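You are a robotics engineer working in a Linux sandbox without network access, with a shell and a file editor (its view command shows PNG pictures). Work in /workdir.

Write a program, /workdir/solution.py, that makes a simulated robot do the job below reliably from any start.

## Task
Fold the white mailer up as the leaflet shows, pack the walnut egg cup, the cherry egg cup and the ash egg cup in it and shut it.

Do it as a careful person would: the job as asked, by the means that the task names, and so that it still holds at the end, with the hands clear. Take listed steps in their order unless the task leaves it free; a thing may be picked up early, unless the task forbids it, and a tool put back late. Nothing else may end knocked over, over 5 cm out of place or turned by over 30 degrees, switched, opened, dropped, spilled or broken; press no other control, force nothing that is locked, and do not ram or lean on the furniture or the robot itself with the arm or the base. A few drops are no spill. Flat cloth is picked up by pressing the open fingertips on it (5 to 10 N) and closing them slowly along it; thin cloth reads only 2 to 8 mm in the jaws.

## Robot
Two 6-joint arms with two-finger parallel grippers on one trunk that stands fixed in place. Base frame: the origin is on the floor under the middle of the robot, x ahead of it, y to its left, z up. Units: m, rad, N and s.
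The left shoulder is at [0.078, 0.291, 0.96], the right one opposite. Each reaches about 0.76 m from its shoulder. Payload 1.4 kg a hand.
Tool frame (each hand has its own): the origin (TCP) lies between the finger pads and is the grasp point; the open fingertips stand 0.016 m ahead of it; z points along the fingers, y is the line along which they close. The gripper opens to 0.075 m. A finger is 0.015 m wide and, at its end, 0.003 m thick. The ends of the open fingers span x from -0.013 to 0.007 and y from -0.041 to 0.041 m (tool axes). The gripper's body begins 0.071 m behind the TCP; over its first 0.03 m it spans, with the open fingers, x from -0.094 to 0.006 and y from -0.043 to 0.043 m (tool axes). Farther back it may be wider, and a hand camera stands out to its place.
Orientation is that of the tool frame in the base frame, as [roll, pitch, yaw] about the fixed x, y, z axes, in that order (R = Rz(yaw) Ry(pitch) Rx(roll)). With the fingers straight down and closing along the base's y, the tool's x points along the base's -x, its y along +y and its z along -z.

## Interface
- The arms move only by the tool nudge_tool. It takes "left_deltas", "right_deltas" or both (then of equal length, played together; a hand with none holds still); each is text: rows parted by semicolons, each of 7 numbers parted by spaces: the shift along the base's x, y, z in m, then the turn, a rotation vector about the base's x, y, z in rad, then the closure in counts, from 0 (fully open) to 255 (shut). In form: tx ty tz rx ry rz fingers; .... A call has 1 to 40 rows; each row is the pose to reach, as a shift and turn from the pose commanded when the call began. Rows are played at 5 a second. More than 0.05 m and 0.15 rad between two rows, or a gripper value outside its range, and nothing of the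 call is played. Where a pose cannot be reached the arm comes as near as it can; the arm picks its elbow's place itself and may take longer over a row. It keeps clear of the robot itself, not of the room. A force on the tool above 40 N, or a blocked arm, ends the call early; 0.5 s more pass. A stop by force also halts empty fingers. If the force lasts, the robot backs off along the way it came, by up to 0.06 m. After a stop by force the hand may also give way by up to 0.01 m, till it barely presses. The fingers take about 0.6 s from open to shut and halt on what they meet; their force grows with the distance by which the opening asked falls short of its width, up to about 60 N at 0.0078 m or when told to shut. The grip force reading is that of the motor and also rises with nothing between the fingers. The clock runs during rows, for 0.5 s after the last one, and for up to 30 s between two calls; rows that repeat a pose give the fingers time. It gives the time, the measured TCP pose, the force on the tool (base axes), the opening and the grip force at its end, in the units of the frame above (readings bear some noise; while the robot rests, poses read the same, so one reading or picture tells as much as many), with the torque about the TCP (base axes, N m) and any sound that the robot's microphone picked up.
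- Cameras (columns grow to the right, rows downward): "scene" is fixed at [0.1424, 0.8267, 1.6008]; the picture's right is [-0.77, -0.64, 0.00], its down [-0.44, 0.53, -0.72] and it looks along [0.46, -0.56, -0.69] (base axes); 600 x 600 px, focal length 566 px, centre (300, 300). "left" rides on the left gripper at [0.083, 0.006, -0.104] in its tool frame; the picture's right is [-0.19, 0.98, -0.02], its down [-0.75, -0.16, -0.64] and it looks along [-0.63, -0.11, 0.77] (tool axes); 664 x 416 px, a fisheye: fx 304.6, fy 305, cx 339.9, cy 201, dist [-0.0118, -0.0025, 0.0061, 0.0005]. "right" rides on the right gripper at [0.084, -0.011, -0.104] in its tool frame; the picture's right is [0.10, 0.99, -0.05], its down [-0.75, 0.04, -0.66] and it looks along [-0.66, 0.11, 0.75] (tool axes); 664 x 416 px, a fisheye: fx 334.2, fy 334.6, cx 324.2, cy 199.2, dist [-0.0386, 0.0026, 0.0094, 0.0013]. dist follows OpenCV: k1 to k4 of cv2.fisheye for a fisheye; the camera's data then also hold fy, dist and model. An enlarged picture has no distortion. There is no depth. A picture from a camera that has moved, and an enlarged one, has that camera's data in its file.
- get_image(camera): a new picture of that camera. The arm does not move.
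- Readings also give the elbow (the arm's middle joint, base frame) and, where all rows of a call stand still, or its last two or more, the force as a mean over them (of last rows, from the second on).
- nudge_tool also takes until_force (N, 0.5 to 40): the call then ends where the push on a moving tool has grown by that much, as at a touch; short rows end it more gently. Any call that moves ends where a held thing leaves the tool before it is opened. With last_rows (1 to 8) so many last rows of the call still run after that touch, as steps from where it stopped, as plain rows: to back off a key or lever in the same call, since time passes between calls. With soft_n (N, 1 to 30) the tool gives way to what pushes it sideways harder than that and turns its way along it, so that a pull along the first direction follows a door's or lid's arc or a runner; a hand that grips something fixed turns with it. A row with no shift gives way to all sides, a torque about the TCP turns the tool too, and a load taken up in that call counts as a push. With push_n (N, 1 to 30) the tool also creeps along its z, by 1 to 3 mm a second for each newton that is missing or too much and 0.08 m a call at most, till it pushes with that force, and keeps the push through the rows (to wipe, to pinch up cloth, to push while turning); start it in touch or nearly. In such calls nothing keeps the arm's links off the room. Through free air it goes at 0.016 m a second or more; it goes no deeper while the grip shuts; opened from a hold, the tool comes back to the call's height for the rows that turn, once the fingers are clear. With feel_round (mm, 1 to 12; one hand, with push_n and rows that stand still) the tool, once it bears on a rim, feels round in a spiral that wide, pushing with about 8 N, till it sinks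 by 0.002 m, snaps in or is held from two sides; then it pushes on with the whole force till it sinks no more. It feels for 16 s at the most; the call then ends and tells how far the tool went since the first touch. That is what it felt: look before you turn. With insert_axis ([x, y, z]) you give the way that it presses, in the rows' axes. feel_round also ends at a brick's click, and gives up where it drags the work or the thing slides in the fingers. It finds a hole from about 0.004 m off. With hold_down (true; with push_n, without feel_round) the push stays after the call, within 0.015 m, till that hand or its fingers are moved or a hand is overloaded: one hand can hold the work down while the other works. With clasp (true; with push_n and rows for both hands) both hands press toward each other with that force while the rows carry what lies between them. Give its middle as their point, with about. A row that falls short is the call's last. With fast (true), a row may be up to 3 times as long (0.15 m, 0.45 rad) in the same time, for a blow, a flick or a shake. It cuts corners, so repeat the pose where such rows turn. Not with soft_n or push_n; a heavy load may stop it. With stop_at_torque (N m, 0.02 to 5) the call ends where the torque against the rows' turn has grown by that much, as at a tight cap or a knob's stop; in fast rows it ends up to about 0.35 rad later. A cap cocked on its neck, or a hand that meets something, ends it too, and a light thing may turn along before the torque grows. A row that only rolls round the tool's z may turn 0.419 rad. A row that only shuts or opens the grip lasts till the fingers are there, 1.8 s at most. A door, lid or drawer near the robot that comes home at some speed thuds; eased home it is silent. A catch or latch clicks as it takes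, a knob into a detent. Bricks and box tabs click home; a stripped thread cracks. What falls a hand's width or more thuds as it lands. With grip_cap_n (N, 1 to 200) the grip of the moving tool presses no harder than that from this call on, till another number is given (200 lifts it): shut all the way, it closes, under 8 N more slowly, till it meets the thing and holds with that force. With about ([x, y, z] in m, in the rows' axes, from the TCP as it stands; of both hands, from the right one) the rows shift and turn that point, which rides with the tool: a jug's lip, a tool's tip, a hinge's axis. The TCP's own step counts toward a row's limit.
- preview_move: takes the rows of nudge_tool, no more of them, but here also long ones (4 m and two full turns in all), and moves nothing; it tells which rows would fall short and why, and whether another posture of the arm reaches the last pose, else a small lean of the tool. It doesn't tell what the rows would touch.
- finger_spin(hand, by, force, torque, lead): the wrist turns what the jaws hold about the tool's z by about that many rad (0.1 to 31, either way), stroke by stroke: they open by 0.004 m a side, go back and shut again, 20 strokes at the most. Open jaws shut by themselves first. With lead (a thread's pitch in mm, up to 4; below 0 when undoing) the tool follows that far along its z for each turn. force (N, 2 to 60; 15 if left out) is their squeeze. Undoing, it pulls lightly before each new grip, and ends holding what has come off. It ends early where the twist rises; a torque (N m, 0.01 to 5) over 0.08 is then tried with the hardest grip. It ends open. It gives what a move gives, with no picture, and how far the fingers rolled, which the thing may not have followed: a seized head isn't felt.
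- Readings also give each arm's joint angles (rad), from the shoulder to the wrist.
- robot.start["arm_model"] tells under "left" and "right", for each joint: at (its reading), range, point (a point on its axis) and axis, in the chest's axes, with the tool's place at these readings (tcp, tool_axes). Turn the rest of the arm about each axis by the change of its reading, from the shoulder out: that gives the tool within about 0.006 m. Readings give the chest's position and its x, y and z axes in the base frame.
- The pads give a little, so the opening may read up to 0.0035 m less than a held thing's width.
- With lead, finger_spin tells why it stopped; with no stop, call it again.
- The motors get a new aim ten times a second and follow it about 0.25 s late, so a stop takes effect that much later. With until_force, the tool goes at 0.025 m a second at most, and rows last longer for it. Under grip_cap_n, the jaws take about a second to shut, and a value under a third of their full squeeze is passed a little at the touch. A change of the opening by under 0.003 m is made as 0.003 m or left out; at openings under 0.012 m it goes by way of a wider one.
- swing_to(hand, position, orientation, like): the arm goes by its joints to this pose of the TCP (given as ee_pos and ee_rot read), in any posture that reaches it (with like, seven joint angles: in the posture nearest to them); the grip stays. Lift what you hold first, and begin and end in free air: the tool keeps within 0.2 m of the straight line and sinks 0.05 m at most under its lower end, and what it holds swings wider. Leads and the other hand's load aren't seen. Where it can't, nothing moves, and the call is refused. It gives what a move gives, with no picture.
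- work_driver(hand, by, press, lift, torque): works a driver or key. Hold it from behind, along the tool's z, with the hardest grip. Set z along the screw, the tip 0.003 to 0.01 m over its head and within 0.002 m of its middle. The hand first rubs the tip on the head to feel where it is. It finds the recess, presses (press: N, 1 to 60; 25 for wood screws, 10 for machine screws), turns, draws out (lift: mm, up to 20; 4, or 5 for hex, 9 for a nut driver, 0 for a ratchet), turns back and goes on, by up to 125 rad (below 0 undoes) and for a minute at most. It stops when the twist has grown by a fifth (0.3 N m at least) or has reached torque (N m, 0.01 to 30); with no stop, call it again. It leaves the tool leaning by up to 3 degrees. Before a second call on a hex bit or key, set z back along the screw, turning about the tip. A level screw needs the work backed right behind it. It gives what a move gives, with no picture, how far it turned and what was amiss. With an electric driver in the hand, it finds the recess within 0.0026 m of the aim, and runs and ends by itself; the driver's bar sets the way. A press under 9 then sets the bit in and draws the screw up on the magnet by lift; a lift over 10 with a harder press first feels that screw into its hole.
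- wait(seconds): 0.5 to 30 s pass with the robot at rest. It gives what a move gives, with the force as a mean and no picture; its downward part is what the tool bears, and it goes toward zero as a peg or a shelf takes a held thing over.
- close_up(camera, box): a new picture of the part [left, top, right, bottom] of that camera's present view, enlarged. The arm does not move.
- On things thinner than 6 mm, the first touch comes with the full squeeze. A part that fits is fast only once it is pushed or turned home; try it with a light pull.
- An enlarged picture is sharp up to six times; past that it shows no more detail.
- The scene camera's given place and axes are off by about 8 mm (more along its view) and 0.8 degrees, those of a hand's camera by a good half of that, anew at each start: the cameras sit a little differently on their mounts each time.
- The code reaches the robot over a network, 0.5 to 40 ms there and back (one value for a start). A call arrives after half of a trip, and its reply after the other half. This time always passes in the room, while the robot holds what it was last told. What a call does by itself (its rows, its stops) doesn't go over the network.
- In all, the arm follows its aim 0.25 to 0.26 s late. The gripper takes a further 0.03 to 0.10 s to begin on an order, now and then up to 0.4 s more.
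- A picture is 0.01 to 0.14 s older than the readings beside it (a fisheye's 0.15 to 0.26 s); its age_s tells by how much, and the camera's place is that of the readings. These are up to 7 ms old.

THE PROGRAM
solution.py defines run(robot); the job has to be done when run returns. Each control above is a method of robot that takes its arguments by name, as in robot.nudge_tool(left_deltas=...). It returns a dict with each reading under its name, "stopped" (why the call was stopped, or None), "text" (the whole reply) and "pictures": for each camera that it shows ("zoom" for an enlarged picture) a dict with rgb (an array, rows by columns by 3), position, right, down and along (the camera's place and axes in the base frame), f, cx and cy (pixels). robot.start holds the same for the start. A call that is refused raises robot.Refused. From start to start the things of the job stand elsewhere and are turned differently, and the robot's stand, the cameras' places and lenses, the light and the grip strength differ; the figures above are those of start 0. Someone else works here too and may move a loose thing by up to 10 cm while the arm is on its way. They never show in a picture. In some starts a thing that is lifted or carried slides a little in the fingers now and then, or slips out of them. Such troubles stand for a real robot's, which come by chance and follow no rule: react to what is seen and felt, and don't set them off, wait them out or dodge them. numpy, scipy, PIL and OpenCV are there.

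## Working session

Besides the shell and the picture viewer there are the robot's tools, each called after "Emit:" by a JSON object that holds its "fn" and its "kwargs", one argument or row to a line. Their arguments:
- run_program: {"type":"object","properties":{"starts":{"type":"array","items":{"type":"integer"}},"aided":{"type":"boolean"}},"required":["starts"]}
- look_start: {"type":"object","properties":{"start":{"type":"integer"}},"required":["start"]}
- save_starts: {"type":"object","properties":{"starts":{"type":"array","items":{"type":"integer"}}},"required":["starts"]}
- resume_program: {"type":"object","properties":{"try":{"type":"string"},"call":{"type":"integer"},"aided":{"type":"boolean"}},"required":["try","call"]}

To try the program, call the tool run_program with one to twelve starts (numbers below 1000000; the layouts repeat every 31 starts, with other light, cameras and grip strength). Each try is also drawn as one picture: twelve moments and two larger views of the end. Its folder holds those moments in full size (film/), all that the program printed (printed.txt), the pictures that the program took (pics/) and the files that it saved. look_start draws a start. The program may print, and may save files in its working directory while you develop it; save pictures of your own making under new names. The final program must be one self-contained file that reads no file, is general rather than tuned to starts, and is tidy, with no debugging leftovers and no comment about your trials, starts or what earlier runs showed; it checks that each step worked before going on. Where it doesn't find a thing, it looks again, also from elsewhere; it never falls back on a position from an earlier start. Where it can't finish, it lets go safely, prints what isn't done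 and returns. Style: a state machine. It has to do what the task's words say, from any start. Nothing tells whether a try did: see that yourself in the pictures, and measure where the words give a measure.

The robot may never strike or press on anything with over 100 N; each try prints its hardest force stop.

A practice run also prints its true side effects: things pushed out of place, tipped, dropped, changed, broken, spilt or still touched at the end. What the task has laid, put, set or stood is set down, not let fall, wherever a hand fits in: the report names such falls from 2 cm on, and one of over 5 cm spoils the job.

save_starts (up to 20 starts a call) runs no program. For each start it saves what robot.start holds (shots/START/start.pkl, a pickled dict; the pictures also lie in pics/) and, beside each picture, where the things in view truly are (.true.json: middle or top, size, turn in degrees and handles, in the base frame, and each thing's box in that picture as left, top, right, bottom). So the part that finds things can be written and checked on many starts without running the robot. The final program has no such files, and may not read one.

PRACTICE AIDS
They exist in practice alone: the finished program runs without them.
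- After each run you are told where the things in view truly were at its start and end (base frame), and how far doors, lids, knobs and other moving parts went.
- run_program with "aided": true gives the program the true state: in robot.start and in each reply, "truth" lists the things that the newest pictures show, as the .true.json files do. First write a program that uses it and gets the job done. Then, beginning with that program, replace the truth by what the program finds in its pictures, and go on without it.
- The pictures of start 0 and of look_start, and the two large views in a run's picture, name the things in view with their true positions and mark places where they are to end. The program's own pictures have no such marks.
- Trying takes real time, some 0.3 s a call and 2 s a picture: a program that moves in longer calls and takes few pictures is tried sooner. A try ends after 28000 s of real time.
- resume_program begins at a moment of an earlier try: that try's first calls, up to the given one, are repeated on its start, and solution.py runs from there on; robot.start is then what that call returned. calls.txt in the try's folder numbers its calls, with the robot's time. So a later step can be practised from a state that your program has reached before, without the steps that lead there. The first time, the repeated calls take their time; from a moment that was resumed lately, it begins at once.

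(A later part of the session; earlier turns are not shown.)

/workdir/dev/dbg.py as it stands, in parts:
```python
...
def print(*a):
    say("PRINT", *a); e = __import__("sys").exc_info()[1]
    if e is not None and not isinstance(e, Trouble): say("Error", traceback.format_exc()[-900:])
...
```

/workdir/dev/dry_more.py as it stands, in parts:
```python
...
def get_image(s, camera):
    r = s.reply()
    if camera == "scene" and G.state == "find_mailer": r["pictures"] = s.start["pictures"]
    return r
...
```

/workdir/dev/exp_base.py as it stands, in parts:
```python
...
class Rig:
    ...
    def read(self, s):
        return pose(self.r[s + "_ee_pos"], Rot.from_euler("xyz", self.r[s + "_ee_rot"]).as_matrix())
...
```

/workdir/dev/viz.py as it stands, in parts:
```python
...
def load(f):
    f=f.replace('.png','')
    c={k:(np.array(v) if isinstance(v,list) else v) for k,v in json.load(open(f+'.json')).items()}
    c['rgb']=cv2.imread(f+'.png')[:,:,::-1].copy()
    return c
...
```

View /workdir/tmp/m.png

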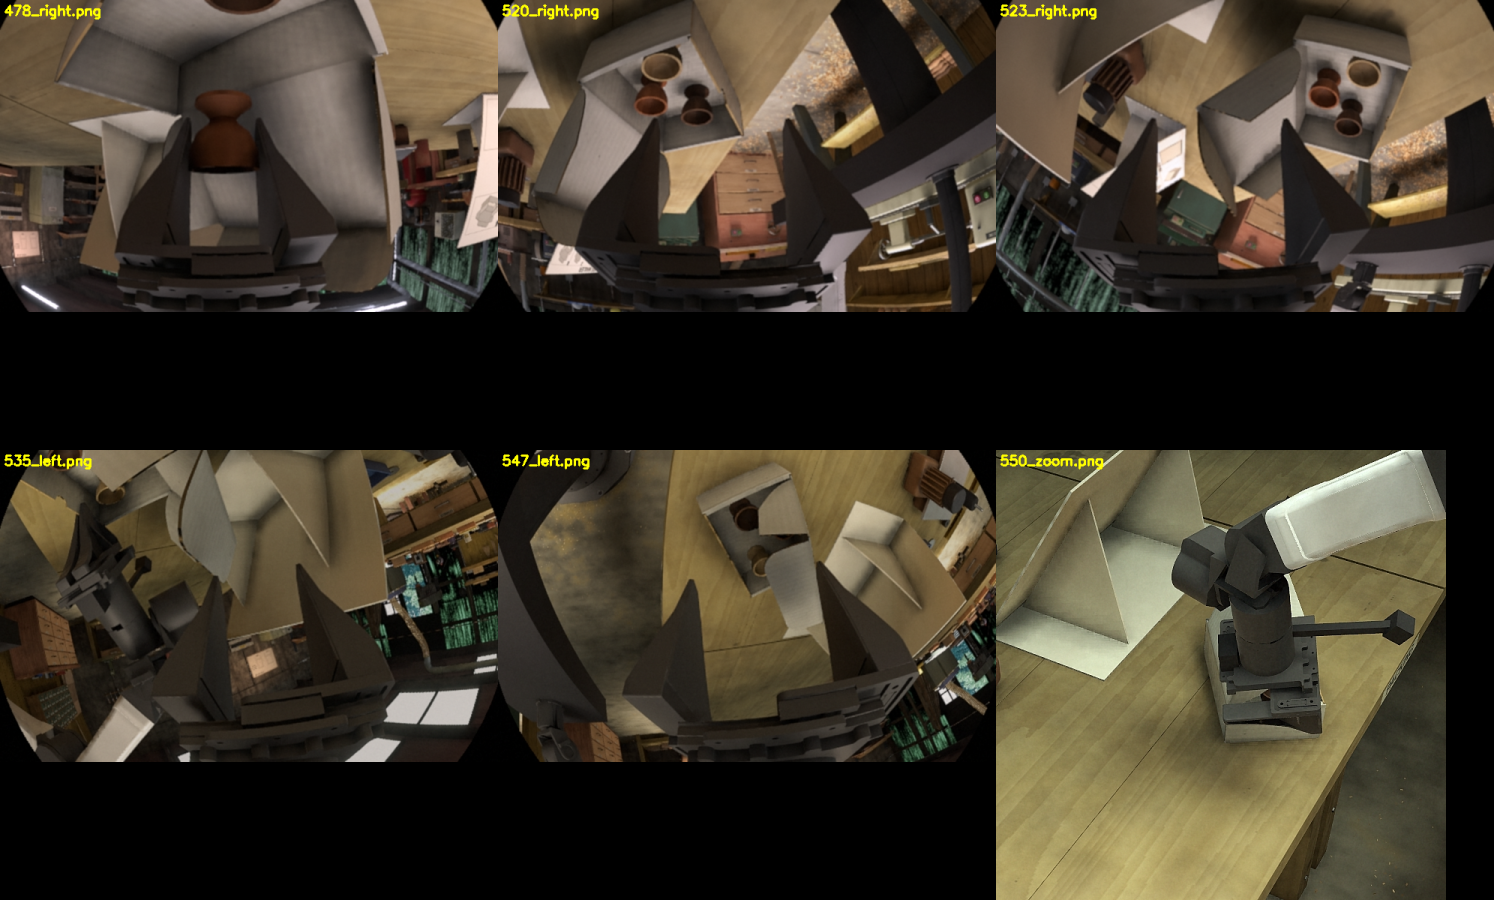

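```bash
cd /workdir && cat > dev/peek.py <<'EOF'
import numpy as np, cv2
def run(robot):
    T = {}
    rs = [robot.start, robot.get_image(camera="left"), robot.get_image(camera="right"), robot.get_image(camera="scene")]
    for r in rs:
        for t in r.get("truth") or []: T[t["name"].replace("white mailer ", "")] = t
    p = rs[-1]["pictures"]["scene"]; m = T.get("white mailer", {"centre": [.45, 0, .74]})
    d = np.array(m["centre"]) + [0, 0, .04] - p["position"]; u, v = (300 + p["f"] * d @ p[k] / (d @ p["along"]) for k in ("right", "down"))
    r = robot.close_up(camera="scene", box=[int(u - 70), int(v - 70), int(u + 70), int(v + 70)])
    for t in r.get("truth") or []: T[t["name"].replace("white mailer ", "")] = t
    m = T.get("white mailer")
    if m:
        a = np.radians(m["yaw"]); R = np.array([[np.cos(a), np.sin(a), 0], [-np.sin(a), np.cos(a), 0], [0, 0, 1]])
        print("box", m["centre"], m["yaw"], m["tilt"], *[f"{n[:3]} {(R @ (np.array(t['centre']) - m['centre']) * 1000).round()} {t['size']}" for n, t in T.items() if n.endswith("cup")])
    print({n: t["now"] for n, t in T.items() if "now" in t and ("lid" in n or "tuck" in n)}, [(s, robot.start[s + "_opening"], robot.start[s + "_contact_force"]) for s in ("left", "right")])
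EOF
cp dev/peek.py solution.py
```

```text
(no output)
```

Emit:
{"fn": "resume_program", "kwargs": {
  "try": "100_start31415",
  "call": 471,
  "aided": true
}}

```text
start 31415: the program ran to its end; ended at 1339 s after 4 calls; force stops 0; side effects: none; picture: runs/101_start31415/film.png
truly, at the start (base frame, m): white mailer middle [0.441, 0.21, 0.731], turned -93.0 degrees; walnut egg cup middle [0.607, 0.022, 0.75], turned 84.0 degrees; white mailer inside top [0.445, 0.21, 0.732], turned -93.0 degrees; cherry egg cup middle [0.579, -0.083, 0.75], turned 55.0 degrees; ash egg cup middle [0.526, -0.112, 0.75], turned 124.0 degrees; white mailer right front ear middle [0.351, 0.101, 0.731], turned to -0.0 degrees (shut 90.0, open 0.0); white mailer front wall middle [0.356, 0.215, 0.731], turned to 0.0 degrees (shut 90.0, open 0.0); white mailer right outer wall middle [0.434, 0.092, 0.731], turned to 0.0 degrees (shut 90.0, open 0.0); white mailer right wall top middle [0.433, 0.063, 0.731], turned to 0.0 degrees (shut 90.0, open 0.0); white mailer right inner wall middle [0.431, 0.034, 0.731], turned to 0.0 degrees (shut 90.0, open 0.0); white mailer left front ear middle [0.363, 0.329, 0.731], turned to -0.0 degrees (shut 90.0, open 0.0); white mailer right back ear middle [0.518, 0.092, 0.731], turned to 0.0 degrees (shut 90.0, open 0.0); white mailer left outer wall middle [0.447, 0.328, 0.731], turned to 0.0 degrees (shut 90.0, open 0.0); white mailer back wall middle [0.526, 0.205, 0.731], turned to -0.0 degrees (shut 90.0, open 0.0); white mailer left wall top middle [0.449, 0.357, 0.731], turned to 0.0 degrees (shut 90.0, open 0.0); white mailer left inner wall middle [0.45, 0.386, 0.731], turned to 0.0 degrees (shut 90.0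, open 0.0)
truly, at the end (base frame, m): white mailer middle [0.481, -0.004, 0.731], turned -58.0 degrees; walnut egg cup middle [0.447, 0.026, 0.752], turned 163.0 degrees; white mailer inside top [0.485, -0.002, 0.732], turned -58.0 degrees; cherry egg cup middle [0.505, 0.008, 0.752], turned 42.0 degrees; ash egg cup middle [0.497, -0.058, 0.752], turned -132.0 degrees; white mailer right lid wing middle [0.585, -0.038, 0.847], turned to 85.5 degrees (shut 90.0, open 0.0); white mailer tuck flap middle [0.568, 0.05, 0.906], turned to 59.7 degrees (shut 90.0, open 0.0); white mailer lid middle [0.555, 0.042, 0.835], turned to -28.1 degrees (shut 90.0, open 0.0); white mailer right wall top middle [0.528, -0.08, 0.785], turned to 87.5 degrees (shut 90.0, open 0.0); white mailer right back ear middle [0.556, -0.062, 0.757], turned to 89.5 degrees (shut 90.0, open 0.0); white mailer right outer wall middle [0.529, -0.081, 0.758], turned to 89.5 degrees (shut 90.0, open 0.0); white mailer right inner wall middle [0.527, -0.077, 0.759], turned to 91.8 degrees (shut 90.0, open 0.0); white mailer right front ear middle [0.5, -0.097, 0.756], turned to 89.5 degrees (shut 90.0, open 0.0); white mailer back wall middle [0.531, 0.027, 0.758], turned to 89.4 degrees (shut 90.0, open 0.0); white mailer left lid wing middle [0.498, 0.102, 0.847], turned to 94.3 degrees (shut 90.0, open 0.0); sander leaflet middle [0.765, -0.131, 0.863], turned 89.0 degrees
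truly, parts that move: white mailer right front ear turns from 90 (shut) to 0 (open) degrees: -0 at the start, -27.7 to 151.2 on the way, 89.5 at the end; white mailer front wall turns from 90 (shut) to 0 (open) degrees: 0 at the start, 0 to 149.8 on the way, 90.2 at the end; white mailer right outer wall turns from 90 (shut) to 0 (open) degrees: 0 at the start, 0 to 90.5 on the way, 89.5 at the end; white mailer right wall top turns from 90 (shut) to 0 (open) degrees: 0 at the start, -0.1 to 103.2 on the way, 87.5 at the end; white mailer right inner wall turns from 90 (shut) to 0 (open) degrees: 0 at the start, 0 to 96.9 on the way, 91.8 at the end; white mailer left front ear turns from 90 (shut) to 0 (open) degrees: -0 at the start, -27.7 to 152.2 on the way, 89.5 at the end; white mailer right back ear turns from 90 (shut) to 0 (open) degrees: 0 at the start, -2.5 to 156.6 on the way, 89.5 at the end; white mailer left outer wall turns from 90 (shut) to 0 (open) degrees: 0 at the start, 0 to 90.5 on the way, 89.5 at the end
box [0.481, -0.004, 0.731] -58.0 0 wal [-43. -13.  21.] [0.039, 0.037, 0.04] che [ 3. 27. 21.] [0.039, 0.037, 0.04] ash [ 54. -15.  21.] [0.039, 0.037, 0.04]
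{'right lid wing': 85.5, 'tuck flap': 59.7, 'lid': -28.1, 'left lid wing': 94.3} [('left', 0.0357, [-0.7, 0.5, -0.5]), ('right', 0.0747, [1.6, -0.4, -0.2])]
```

Emit:
{"fn": "resume_program", "kwargs": {
  "try": "100_start31415",
  "call": 488,
  "aided": true
}}

```text
start 31415: the program ran to its end; ended at 1394 s after 4 calls; force stops 0; side effects: order box lid is still touched; order box flap is still touched; picture: runs/102_start31415/film.png
truly, at the start (base frame, m): white mailer middle [0.441, 0.21, 0.731], turned -93.0 degrees; walnut egg cup middle [0.607, 0.022, 0.75], turned 84.0 degrees; white mailer inside top [0.445, 0.21, 0.732], turned -93.0 degrees; cherry egg cup middle [0.579, -0.083, 0.75], turned 55.0 degrees; ash egg cup middle [0.526, -0.112, 0.75], turned 124.0 degrees; white mailer right front ear middle [0.351, 0.101, 0.731], turned to -0.0 degrees (shut 90.0, open 0.0); white mailer front wall middle [0.356, 0.215, 0.731], turned to 0.0 degrees (shut 90.0, open 0.0); white mailer right outer wall middle [0.434, 0.092, 0.731], turned to 0.0 degrees (shut 90.0, open 0.0); white mailer right wall top middle [0.433, 0.063, 0.731], turned to 0.0 degrees (shut 90.0, open 0.0); white mailer right inner wall middle [0.431, 0.034, 0.731], turned to 0.0 degrees (shut 90.0, open 0.0); white mailer left front ear middle [0.363, 0.329, 0.731], turned to -0.0 degrees (shut 90.0, open 0.0); white mailer right back ear middle [0.518, 0.092, 0.731], turned to 0.0 degrees (shut 90.0, open 0.0); white mailer left outer wall middle [0.447, 0.328, 0.731], turned to 0.0 degrees (shut 90.0, open 0.0); white mailer back wall middle [0.526, 0.205, 0.731], turned to -0.0 degrees (shut 90.0, open 0.0); white mailer left wall top middle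 [0.449, 0.357, 0.731], turned to 0.0 degrees (shut 90.0, open 0.0); white mailer left inner wall middle [0.45, 0.386, 0.731], turned to 0.0 degrees (shut 90.0, open 0.0)
truly, at the end (base frame, m): white mailer middle [0.476, -0.016, 0.731], turned -58.0 degrees; walnut egg cup middle [0.446, 0.017, 0.752], turned 164.0 degrees; white mailer tuck flap middle [0.448, -0.033, 0.823], turned to 138.7 degrees (shut 90.0, open 0.0); white mailer lid middle [0.484, -0.012, 0.816], turned to 56.5 degrees (shut 90.0, open 0.0); white mailer front wall middle [0.427, -0.046, 0.758], turned to 90.6 degrees (shut 90.0, open 0.0); white mailer left lid wing middle [0.43, 0.051, 0.8], turned to 94.2 degrees (shut 90.0, open 0.0); white mailer left wall top middle [0.43, 0.06, 0.785], turned to 87.8 degrees (shut 90.0, open 0.0); white mailer right lid wing middle [0.516, -0.089, 0.8], turned to 87.9 degrees (shut 90.0, open 0.0); white mailer back wall middle [0.526, 0.014, 0.758], turned to 91.4 degrees (shut 90.0, open 0.0); white mailer left outer wall middle [0.429, 0.062, 0.758], turned to 89.5 degrees (shut 90.0, open 0.0); white mailer right wall top middle [0.523, -0.092, 0.785], turned to 87.5 degrees (shut 90.0, open 0.0); white mailer right front ear middle [0.495, -0.109, 0.756], turned to 89.5 degrees (shut 90.0, open 0.0); white mailer right outer wall middle [0.524, -0.094, 0.758], turned to 89.5 degrees (shut 90.0, open 0.0); sander leaflet middle [0.765, -0.131, 0.863], turned 89.0 degrees
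truly, parts that move: white mailer right front ear turns from 90 (shut) to 0 (open) degrees: -0 at the start, -0 to 89.5 on the way, 89.5 at the end; white mailer front wall turns from 90 (shut) to 0 (open) degrees: 0 at the start, 0 to 91.4 on the way, 90.6 at the end; white mailer right outer wall turns from 90 (shut) to 0 (open) degrees: 0 at the start, 0 to 89.5 on the way, 89.5 at the end; white mailer right wall top turns from 90 (shut) to 0 (open) degrees: 0 at the start, 0 to 87.5 on the way, 87.5 at the end; white mailer right inner wall turns from 90 (shut) to 0 (open) degrees: 0 at the start, 0 to 91.8 on the way, 91.8 at the end; white mailer left front ear turns from 90 (shut) to 0 (open) degrees: -0 at the start, -0 to 89.5 on the way, 89.5 at the end; white mailer right back ear turns from 90 (shut) to 0 (open) degrees: 0 at the start, 0 to 0 on the way, 0 at the end; white mailer left outer wall turns from 90 (shut) to 0 (open) degrees: 0 at the start, 0 to 89.5 on the way, 89.5 at the end
box [0.476, -0.016, 0.731] -58.0 0 wal [-44.  -8.  21.] [0.039, 0.037, 0.04] che [ 1. 31. 21.] [0.039, 0.037, 0.04] ash [54. -9. 21.] [0.039, 0.037, 0.04]
{'tuck flap': 138.7, 'lid': 56.5, 'left lid wing': 94.2, 'right lid wing': 87.9} [('left', 0.036, [-1.9, 0.0, 1.9]), ('right', 0.0363, [-0.2, 0.5, -0.3])]
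```

```bash
cd /workdir && cat > tmp/wings.py <<'EOF'
import glob,pickle,re,numpy as np,sys
for d in sorted(sum((glob.glob(f'runs/{r}_start*') for r in sys.argv[1:]),[])):
    txt=open(d+'/out.txt',errors='ignore').read()
    marks={m[0]:int(m[1]) for m in re.findall(r'MARK (\w+).* call (\d+)',txt)[::-1]}
    if 'shut' not in marks: continue
    out=[]
    for st in ('fold_tuck','shut'):
        n=marks[st]; S=pickle.load(open(f'{d}/state_{n}.pkl','rb'))
        f=[f for f in sorted(glob.glob(d+'/v*.pkl')) if int(f[-8:-5])<=n][-1]; D=pickle.load(open(f,'rb'))
        out.append(' '.join(f"{D['truth'][s+' lid wing']['now']:5.1f}/{S['angles'][s+' wing']:3.0f}~{S['rest']['doubt'][s+' wing']:.1f}" for s in ('left','right')))
    print(d[5:].ljust(13),' | '.join(out), [S['rest']['tries'][s+' wing'] for s in ('left','right')], f"lid {S['angles']['lid']:.0f} tuck {S['angles']['tuck']:.0f}", re.findall(r'astray (\d+)',txt))
EOF
python3 tmp/wings.py 082 093 099
```

```text
082_start100   94.3/ 96~2.1  87.0/ 87~0.4 |  94.3/ 97~1.0  87.0/ 88~0.4 [1, 1] lid -30 tuck 63 ['4', '10', '11']
082_start101   94.5/ 92~1.3  95.1/ 97~0.4 |  94.4/ 96~1.0  95.0/ 96~0.7 [1, 1] lid -29 tuck 59 ['1', '6', '7']
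082_start105   92.6/ 94~1.3  95.3/ 95~0.4 |  92.6/ 95~0.8  95.3/ 94~0.4 [1, 1] lid -30 tuck 59 ['2', '5', '7']
082_start106   95.2/ 94~1.4  96.0/ 98~0.6 |  95.1/ 93~3.5  95.9/ 99~0.4 [1, 1] lid -28 tuck 58 ['3', '7', '33']
082_start107   95.9/ 95~1.0  95.5/ 98~0.5 |  94.0/ 96~0.9  95.1/ 98~0.5 [1, 1] lid -28 tuck 56 ['4', '9', '8']
082_start93    94.9/ 93~1.0  98.2/ 96~0.6 |  94.9/ 95~0.9  98.1/101~0.6 [1, 2] lid -26 tuck 58 ['4', '8', '9']
082_start94    92.0/ 94~1.0  92.4/ 94~0.5 |  91.9/ 92~1.1  92.3/ 95~0.4 [1, 1] lid -28 tuck 58 ['5', '10', '7']
082_start95    95.1/ 93~1.3  95.0/ 97~0.5 |  95.1/ 96~1.1  94.9/ 96~0.6 [1, 1] lid -29 tuck 62 ['5', '8', '8']
082_start96    97.5/ 99~1.0  96.3/ 98~0.5 |  97.4/ 98~0.7  96.2/ 98~0.4 [1, 1] lid -28 tuck 60 ['3', '7', '7']
082_start97    95.6/ 94~1.1  95.7/ 94~0.6 |  95.5/ 98~0.7  95.6/ 95~0.4 [1, 1] lid -29 tuck 58 ['3', '7', '7']
082_start98    95.9/ 94~1.2  94.3/ 96~0.5 |  95.8/ 96~1.0  94.3/ 97~0.4 [1, 1] lid -29 tuck 60 ['2', '7', '5']
082_start99    95.7/ 96~1.6  95.2/ 94~0.4 |  95.6/ 96~0.8  95.1/ 95~0.7 [1, 1] lid -29 tuck 63 ['3', '7', '7']
093_start104   94.4/ 91~2.4  97.7/ 99~0.4 |  94.3/ 94~0.4  97.7/ 99~0.7 [1, 1] lid -30 tuck 56 ['3', '7', '6']
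093_start32    89.9/ 91~1.2  89.6/ 91~0.5 |  89.9/ 93~1.0  89.6/ 91~0.4 [1, 1] lid -26 tuck 61 ['6', '7', '9']
093_start47    95.4/ 93~2.6  97.8/ 98~0.4 |  95.3/ 96~1.1  97.8/100~0.5 [1, 1] lid -29 tuck 59 ['1', '6', '7']
093_start48    88.5/ 87~4.3  95.4/ 98~0.5 |  88.5/ 89~0.7  95.4/ 96~0.4 [1, 1] lid -27 tuck 59 ['3', '6', '9']
093_start49    96.0/ 93~2.1  96.4/ 98~0.6 |  95.9/ 95~0.7  96.3/ 99~0.4 [1, 1] lid -28 tuck 57 ['2', '8', '7']
093_start50    94.5/ 95~1.3  93.6/ 92~0.4 |  94.5/ 95~0.8  93.5/ 94~0.5 [1, 1] lid -29 tuck 63 ['4', '10', '10']
093_start52    94.3/ 97~2.2  94.3/ 97~0.5 |  94.3/ 96~1.0  94.3/ 96~0.5 [1, 1] lid -30 tuck 60 ['4', '7', '8']
093_start53    94.3/ 93~0.9  94.0/ 96~0.4 |  87.6/ 91~1.7  93.9/ 95~0.4 [1, 1] lid -26 tuck 57 ['3', '9', '11']
093_start54    95.1/ 92~0.9  93.9/ 96~0.4 |  95.0/ 98~0.8  93.8/ 96~0.5 [1, 1] lid -28 tuck 57 ['3', '6', '8']
099_start136   90.0/ 90~1.7  95.9/ 95~0.5 |  89.9/ 91~0.9  95.8/ 93~2.6 [1, 1] lid -29 tuck 56 ['4', '7', '8']
099_start34    94.6/ 95~0.9  94.3/ 96~0.5 |  94.6/ 95~0.9  94.2/ 93~0.8 [1, 1] lid -28 tuck 57 ['5', '9', '9']
099_start37    96.8/ 96~0.9  93.6/ 95~0.4 |  96.8/100~0.8  93.6/ 95~0.5 [1, 1] lid -29 tuck 58 ['3', '9', '8']
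099_start39    95.9/ 96~1.1  94.9/ 96~0.6 |  95.9/ 96~0.4  94.8/ 95~0.6 [1, 1] lid -30 tuck 58 ['3', '8', '8']
099_start40    98.3/100~2.1  94.3/ 96~0.4 |  98.2/100~0.6  94.3/ 96~0.3 [2, 1] lid -28 tuck 56 ['8', '12', '12']
099_start44    95.7/ 93~1.0  93.6/ 96~0.4 |  95.6/100~0.9  93.5/ 93~0.4 [1, 1] lid -31 tuck 58 ['3', '7', '7']
099_start51    94.2/ 94~1.0  93.8/ 96~0.5 |  94.2/ 93~0.9  93.7/ 96~0.4 [1, 1] lid -28 tuck 56 ['6', '11', '12']
099_start67    95.5/ 93~1.3  94.8/ 97~0.7 |  95.5/ 97~0.7  94.7/ 97~0.4 [1, 1] lid -29 tuck 58 ['3', '6', '6']
099_start69   100.4/ 98~0.9  94.2/ 96~0.5 |  97.3/ 97~0.7  94.1/ 96~0.4 [2, 1] lid -30 tuck 57 ['7', '14', '15']
099_start72    94.5/ 93~1.0  94.9/ 98~0.5 |  94.5/ 97~1.0  94.8/ 94~0.4 [1, 1] lid -28 tuck 61 ['2', '9', '8']
099_start77    95.2/ 94~1.0  88.5/ 91~0.5 |  95.2/ 97~0.9  88.4/ 88~0.4 [1, 1] lid -30 tuck 56 ['3', '10', '8']
099_start79    95.4/ 96~1.0  94.3/ 97~0.5 |  95.4/ 93~1.0  94.3/ 97~0.6 [1, 1] lid -26 tuck 58 ['2', '5', '8']
```

```bash
cd /workdir && cat src/*.py > solution.py && cmp solution.py tmp/final_v1.py && echo same && wc -l src/*.py
```

```text
same
    94 src/10_geom.py
   133 src/20_chain.py
   169 src/30_mailer.py
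   291 src/40_view.py
   128 src/45_bench.py
   381 src/50_rig.py
   258 src/60_hands.py
   179 src/65_moves.py
   117 src/68_tasks.py
   279 src/69_porter.py
   442 src/70_job.py
     2 src/90_run.py
  2473 total
```

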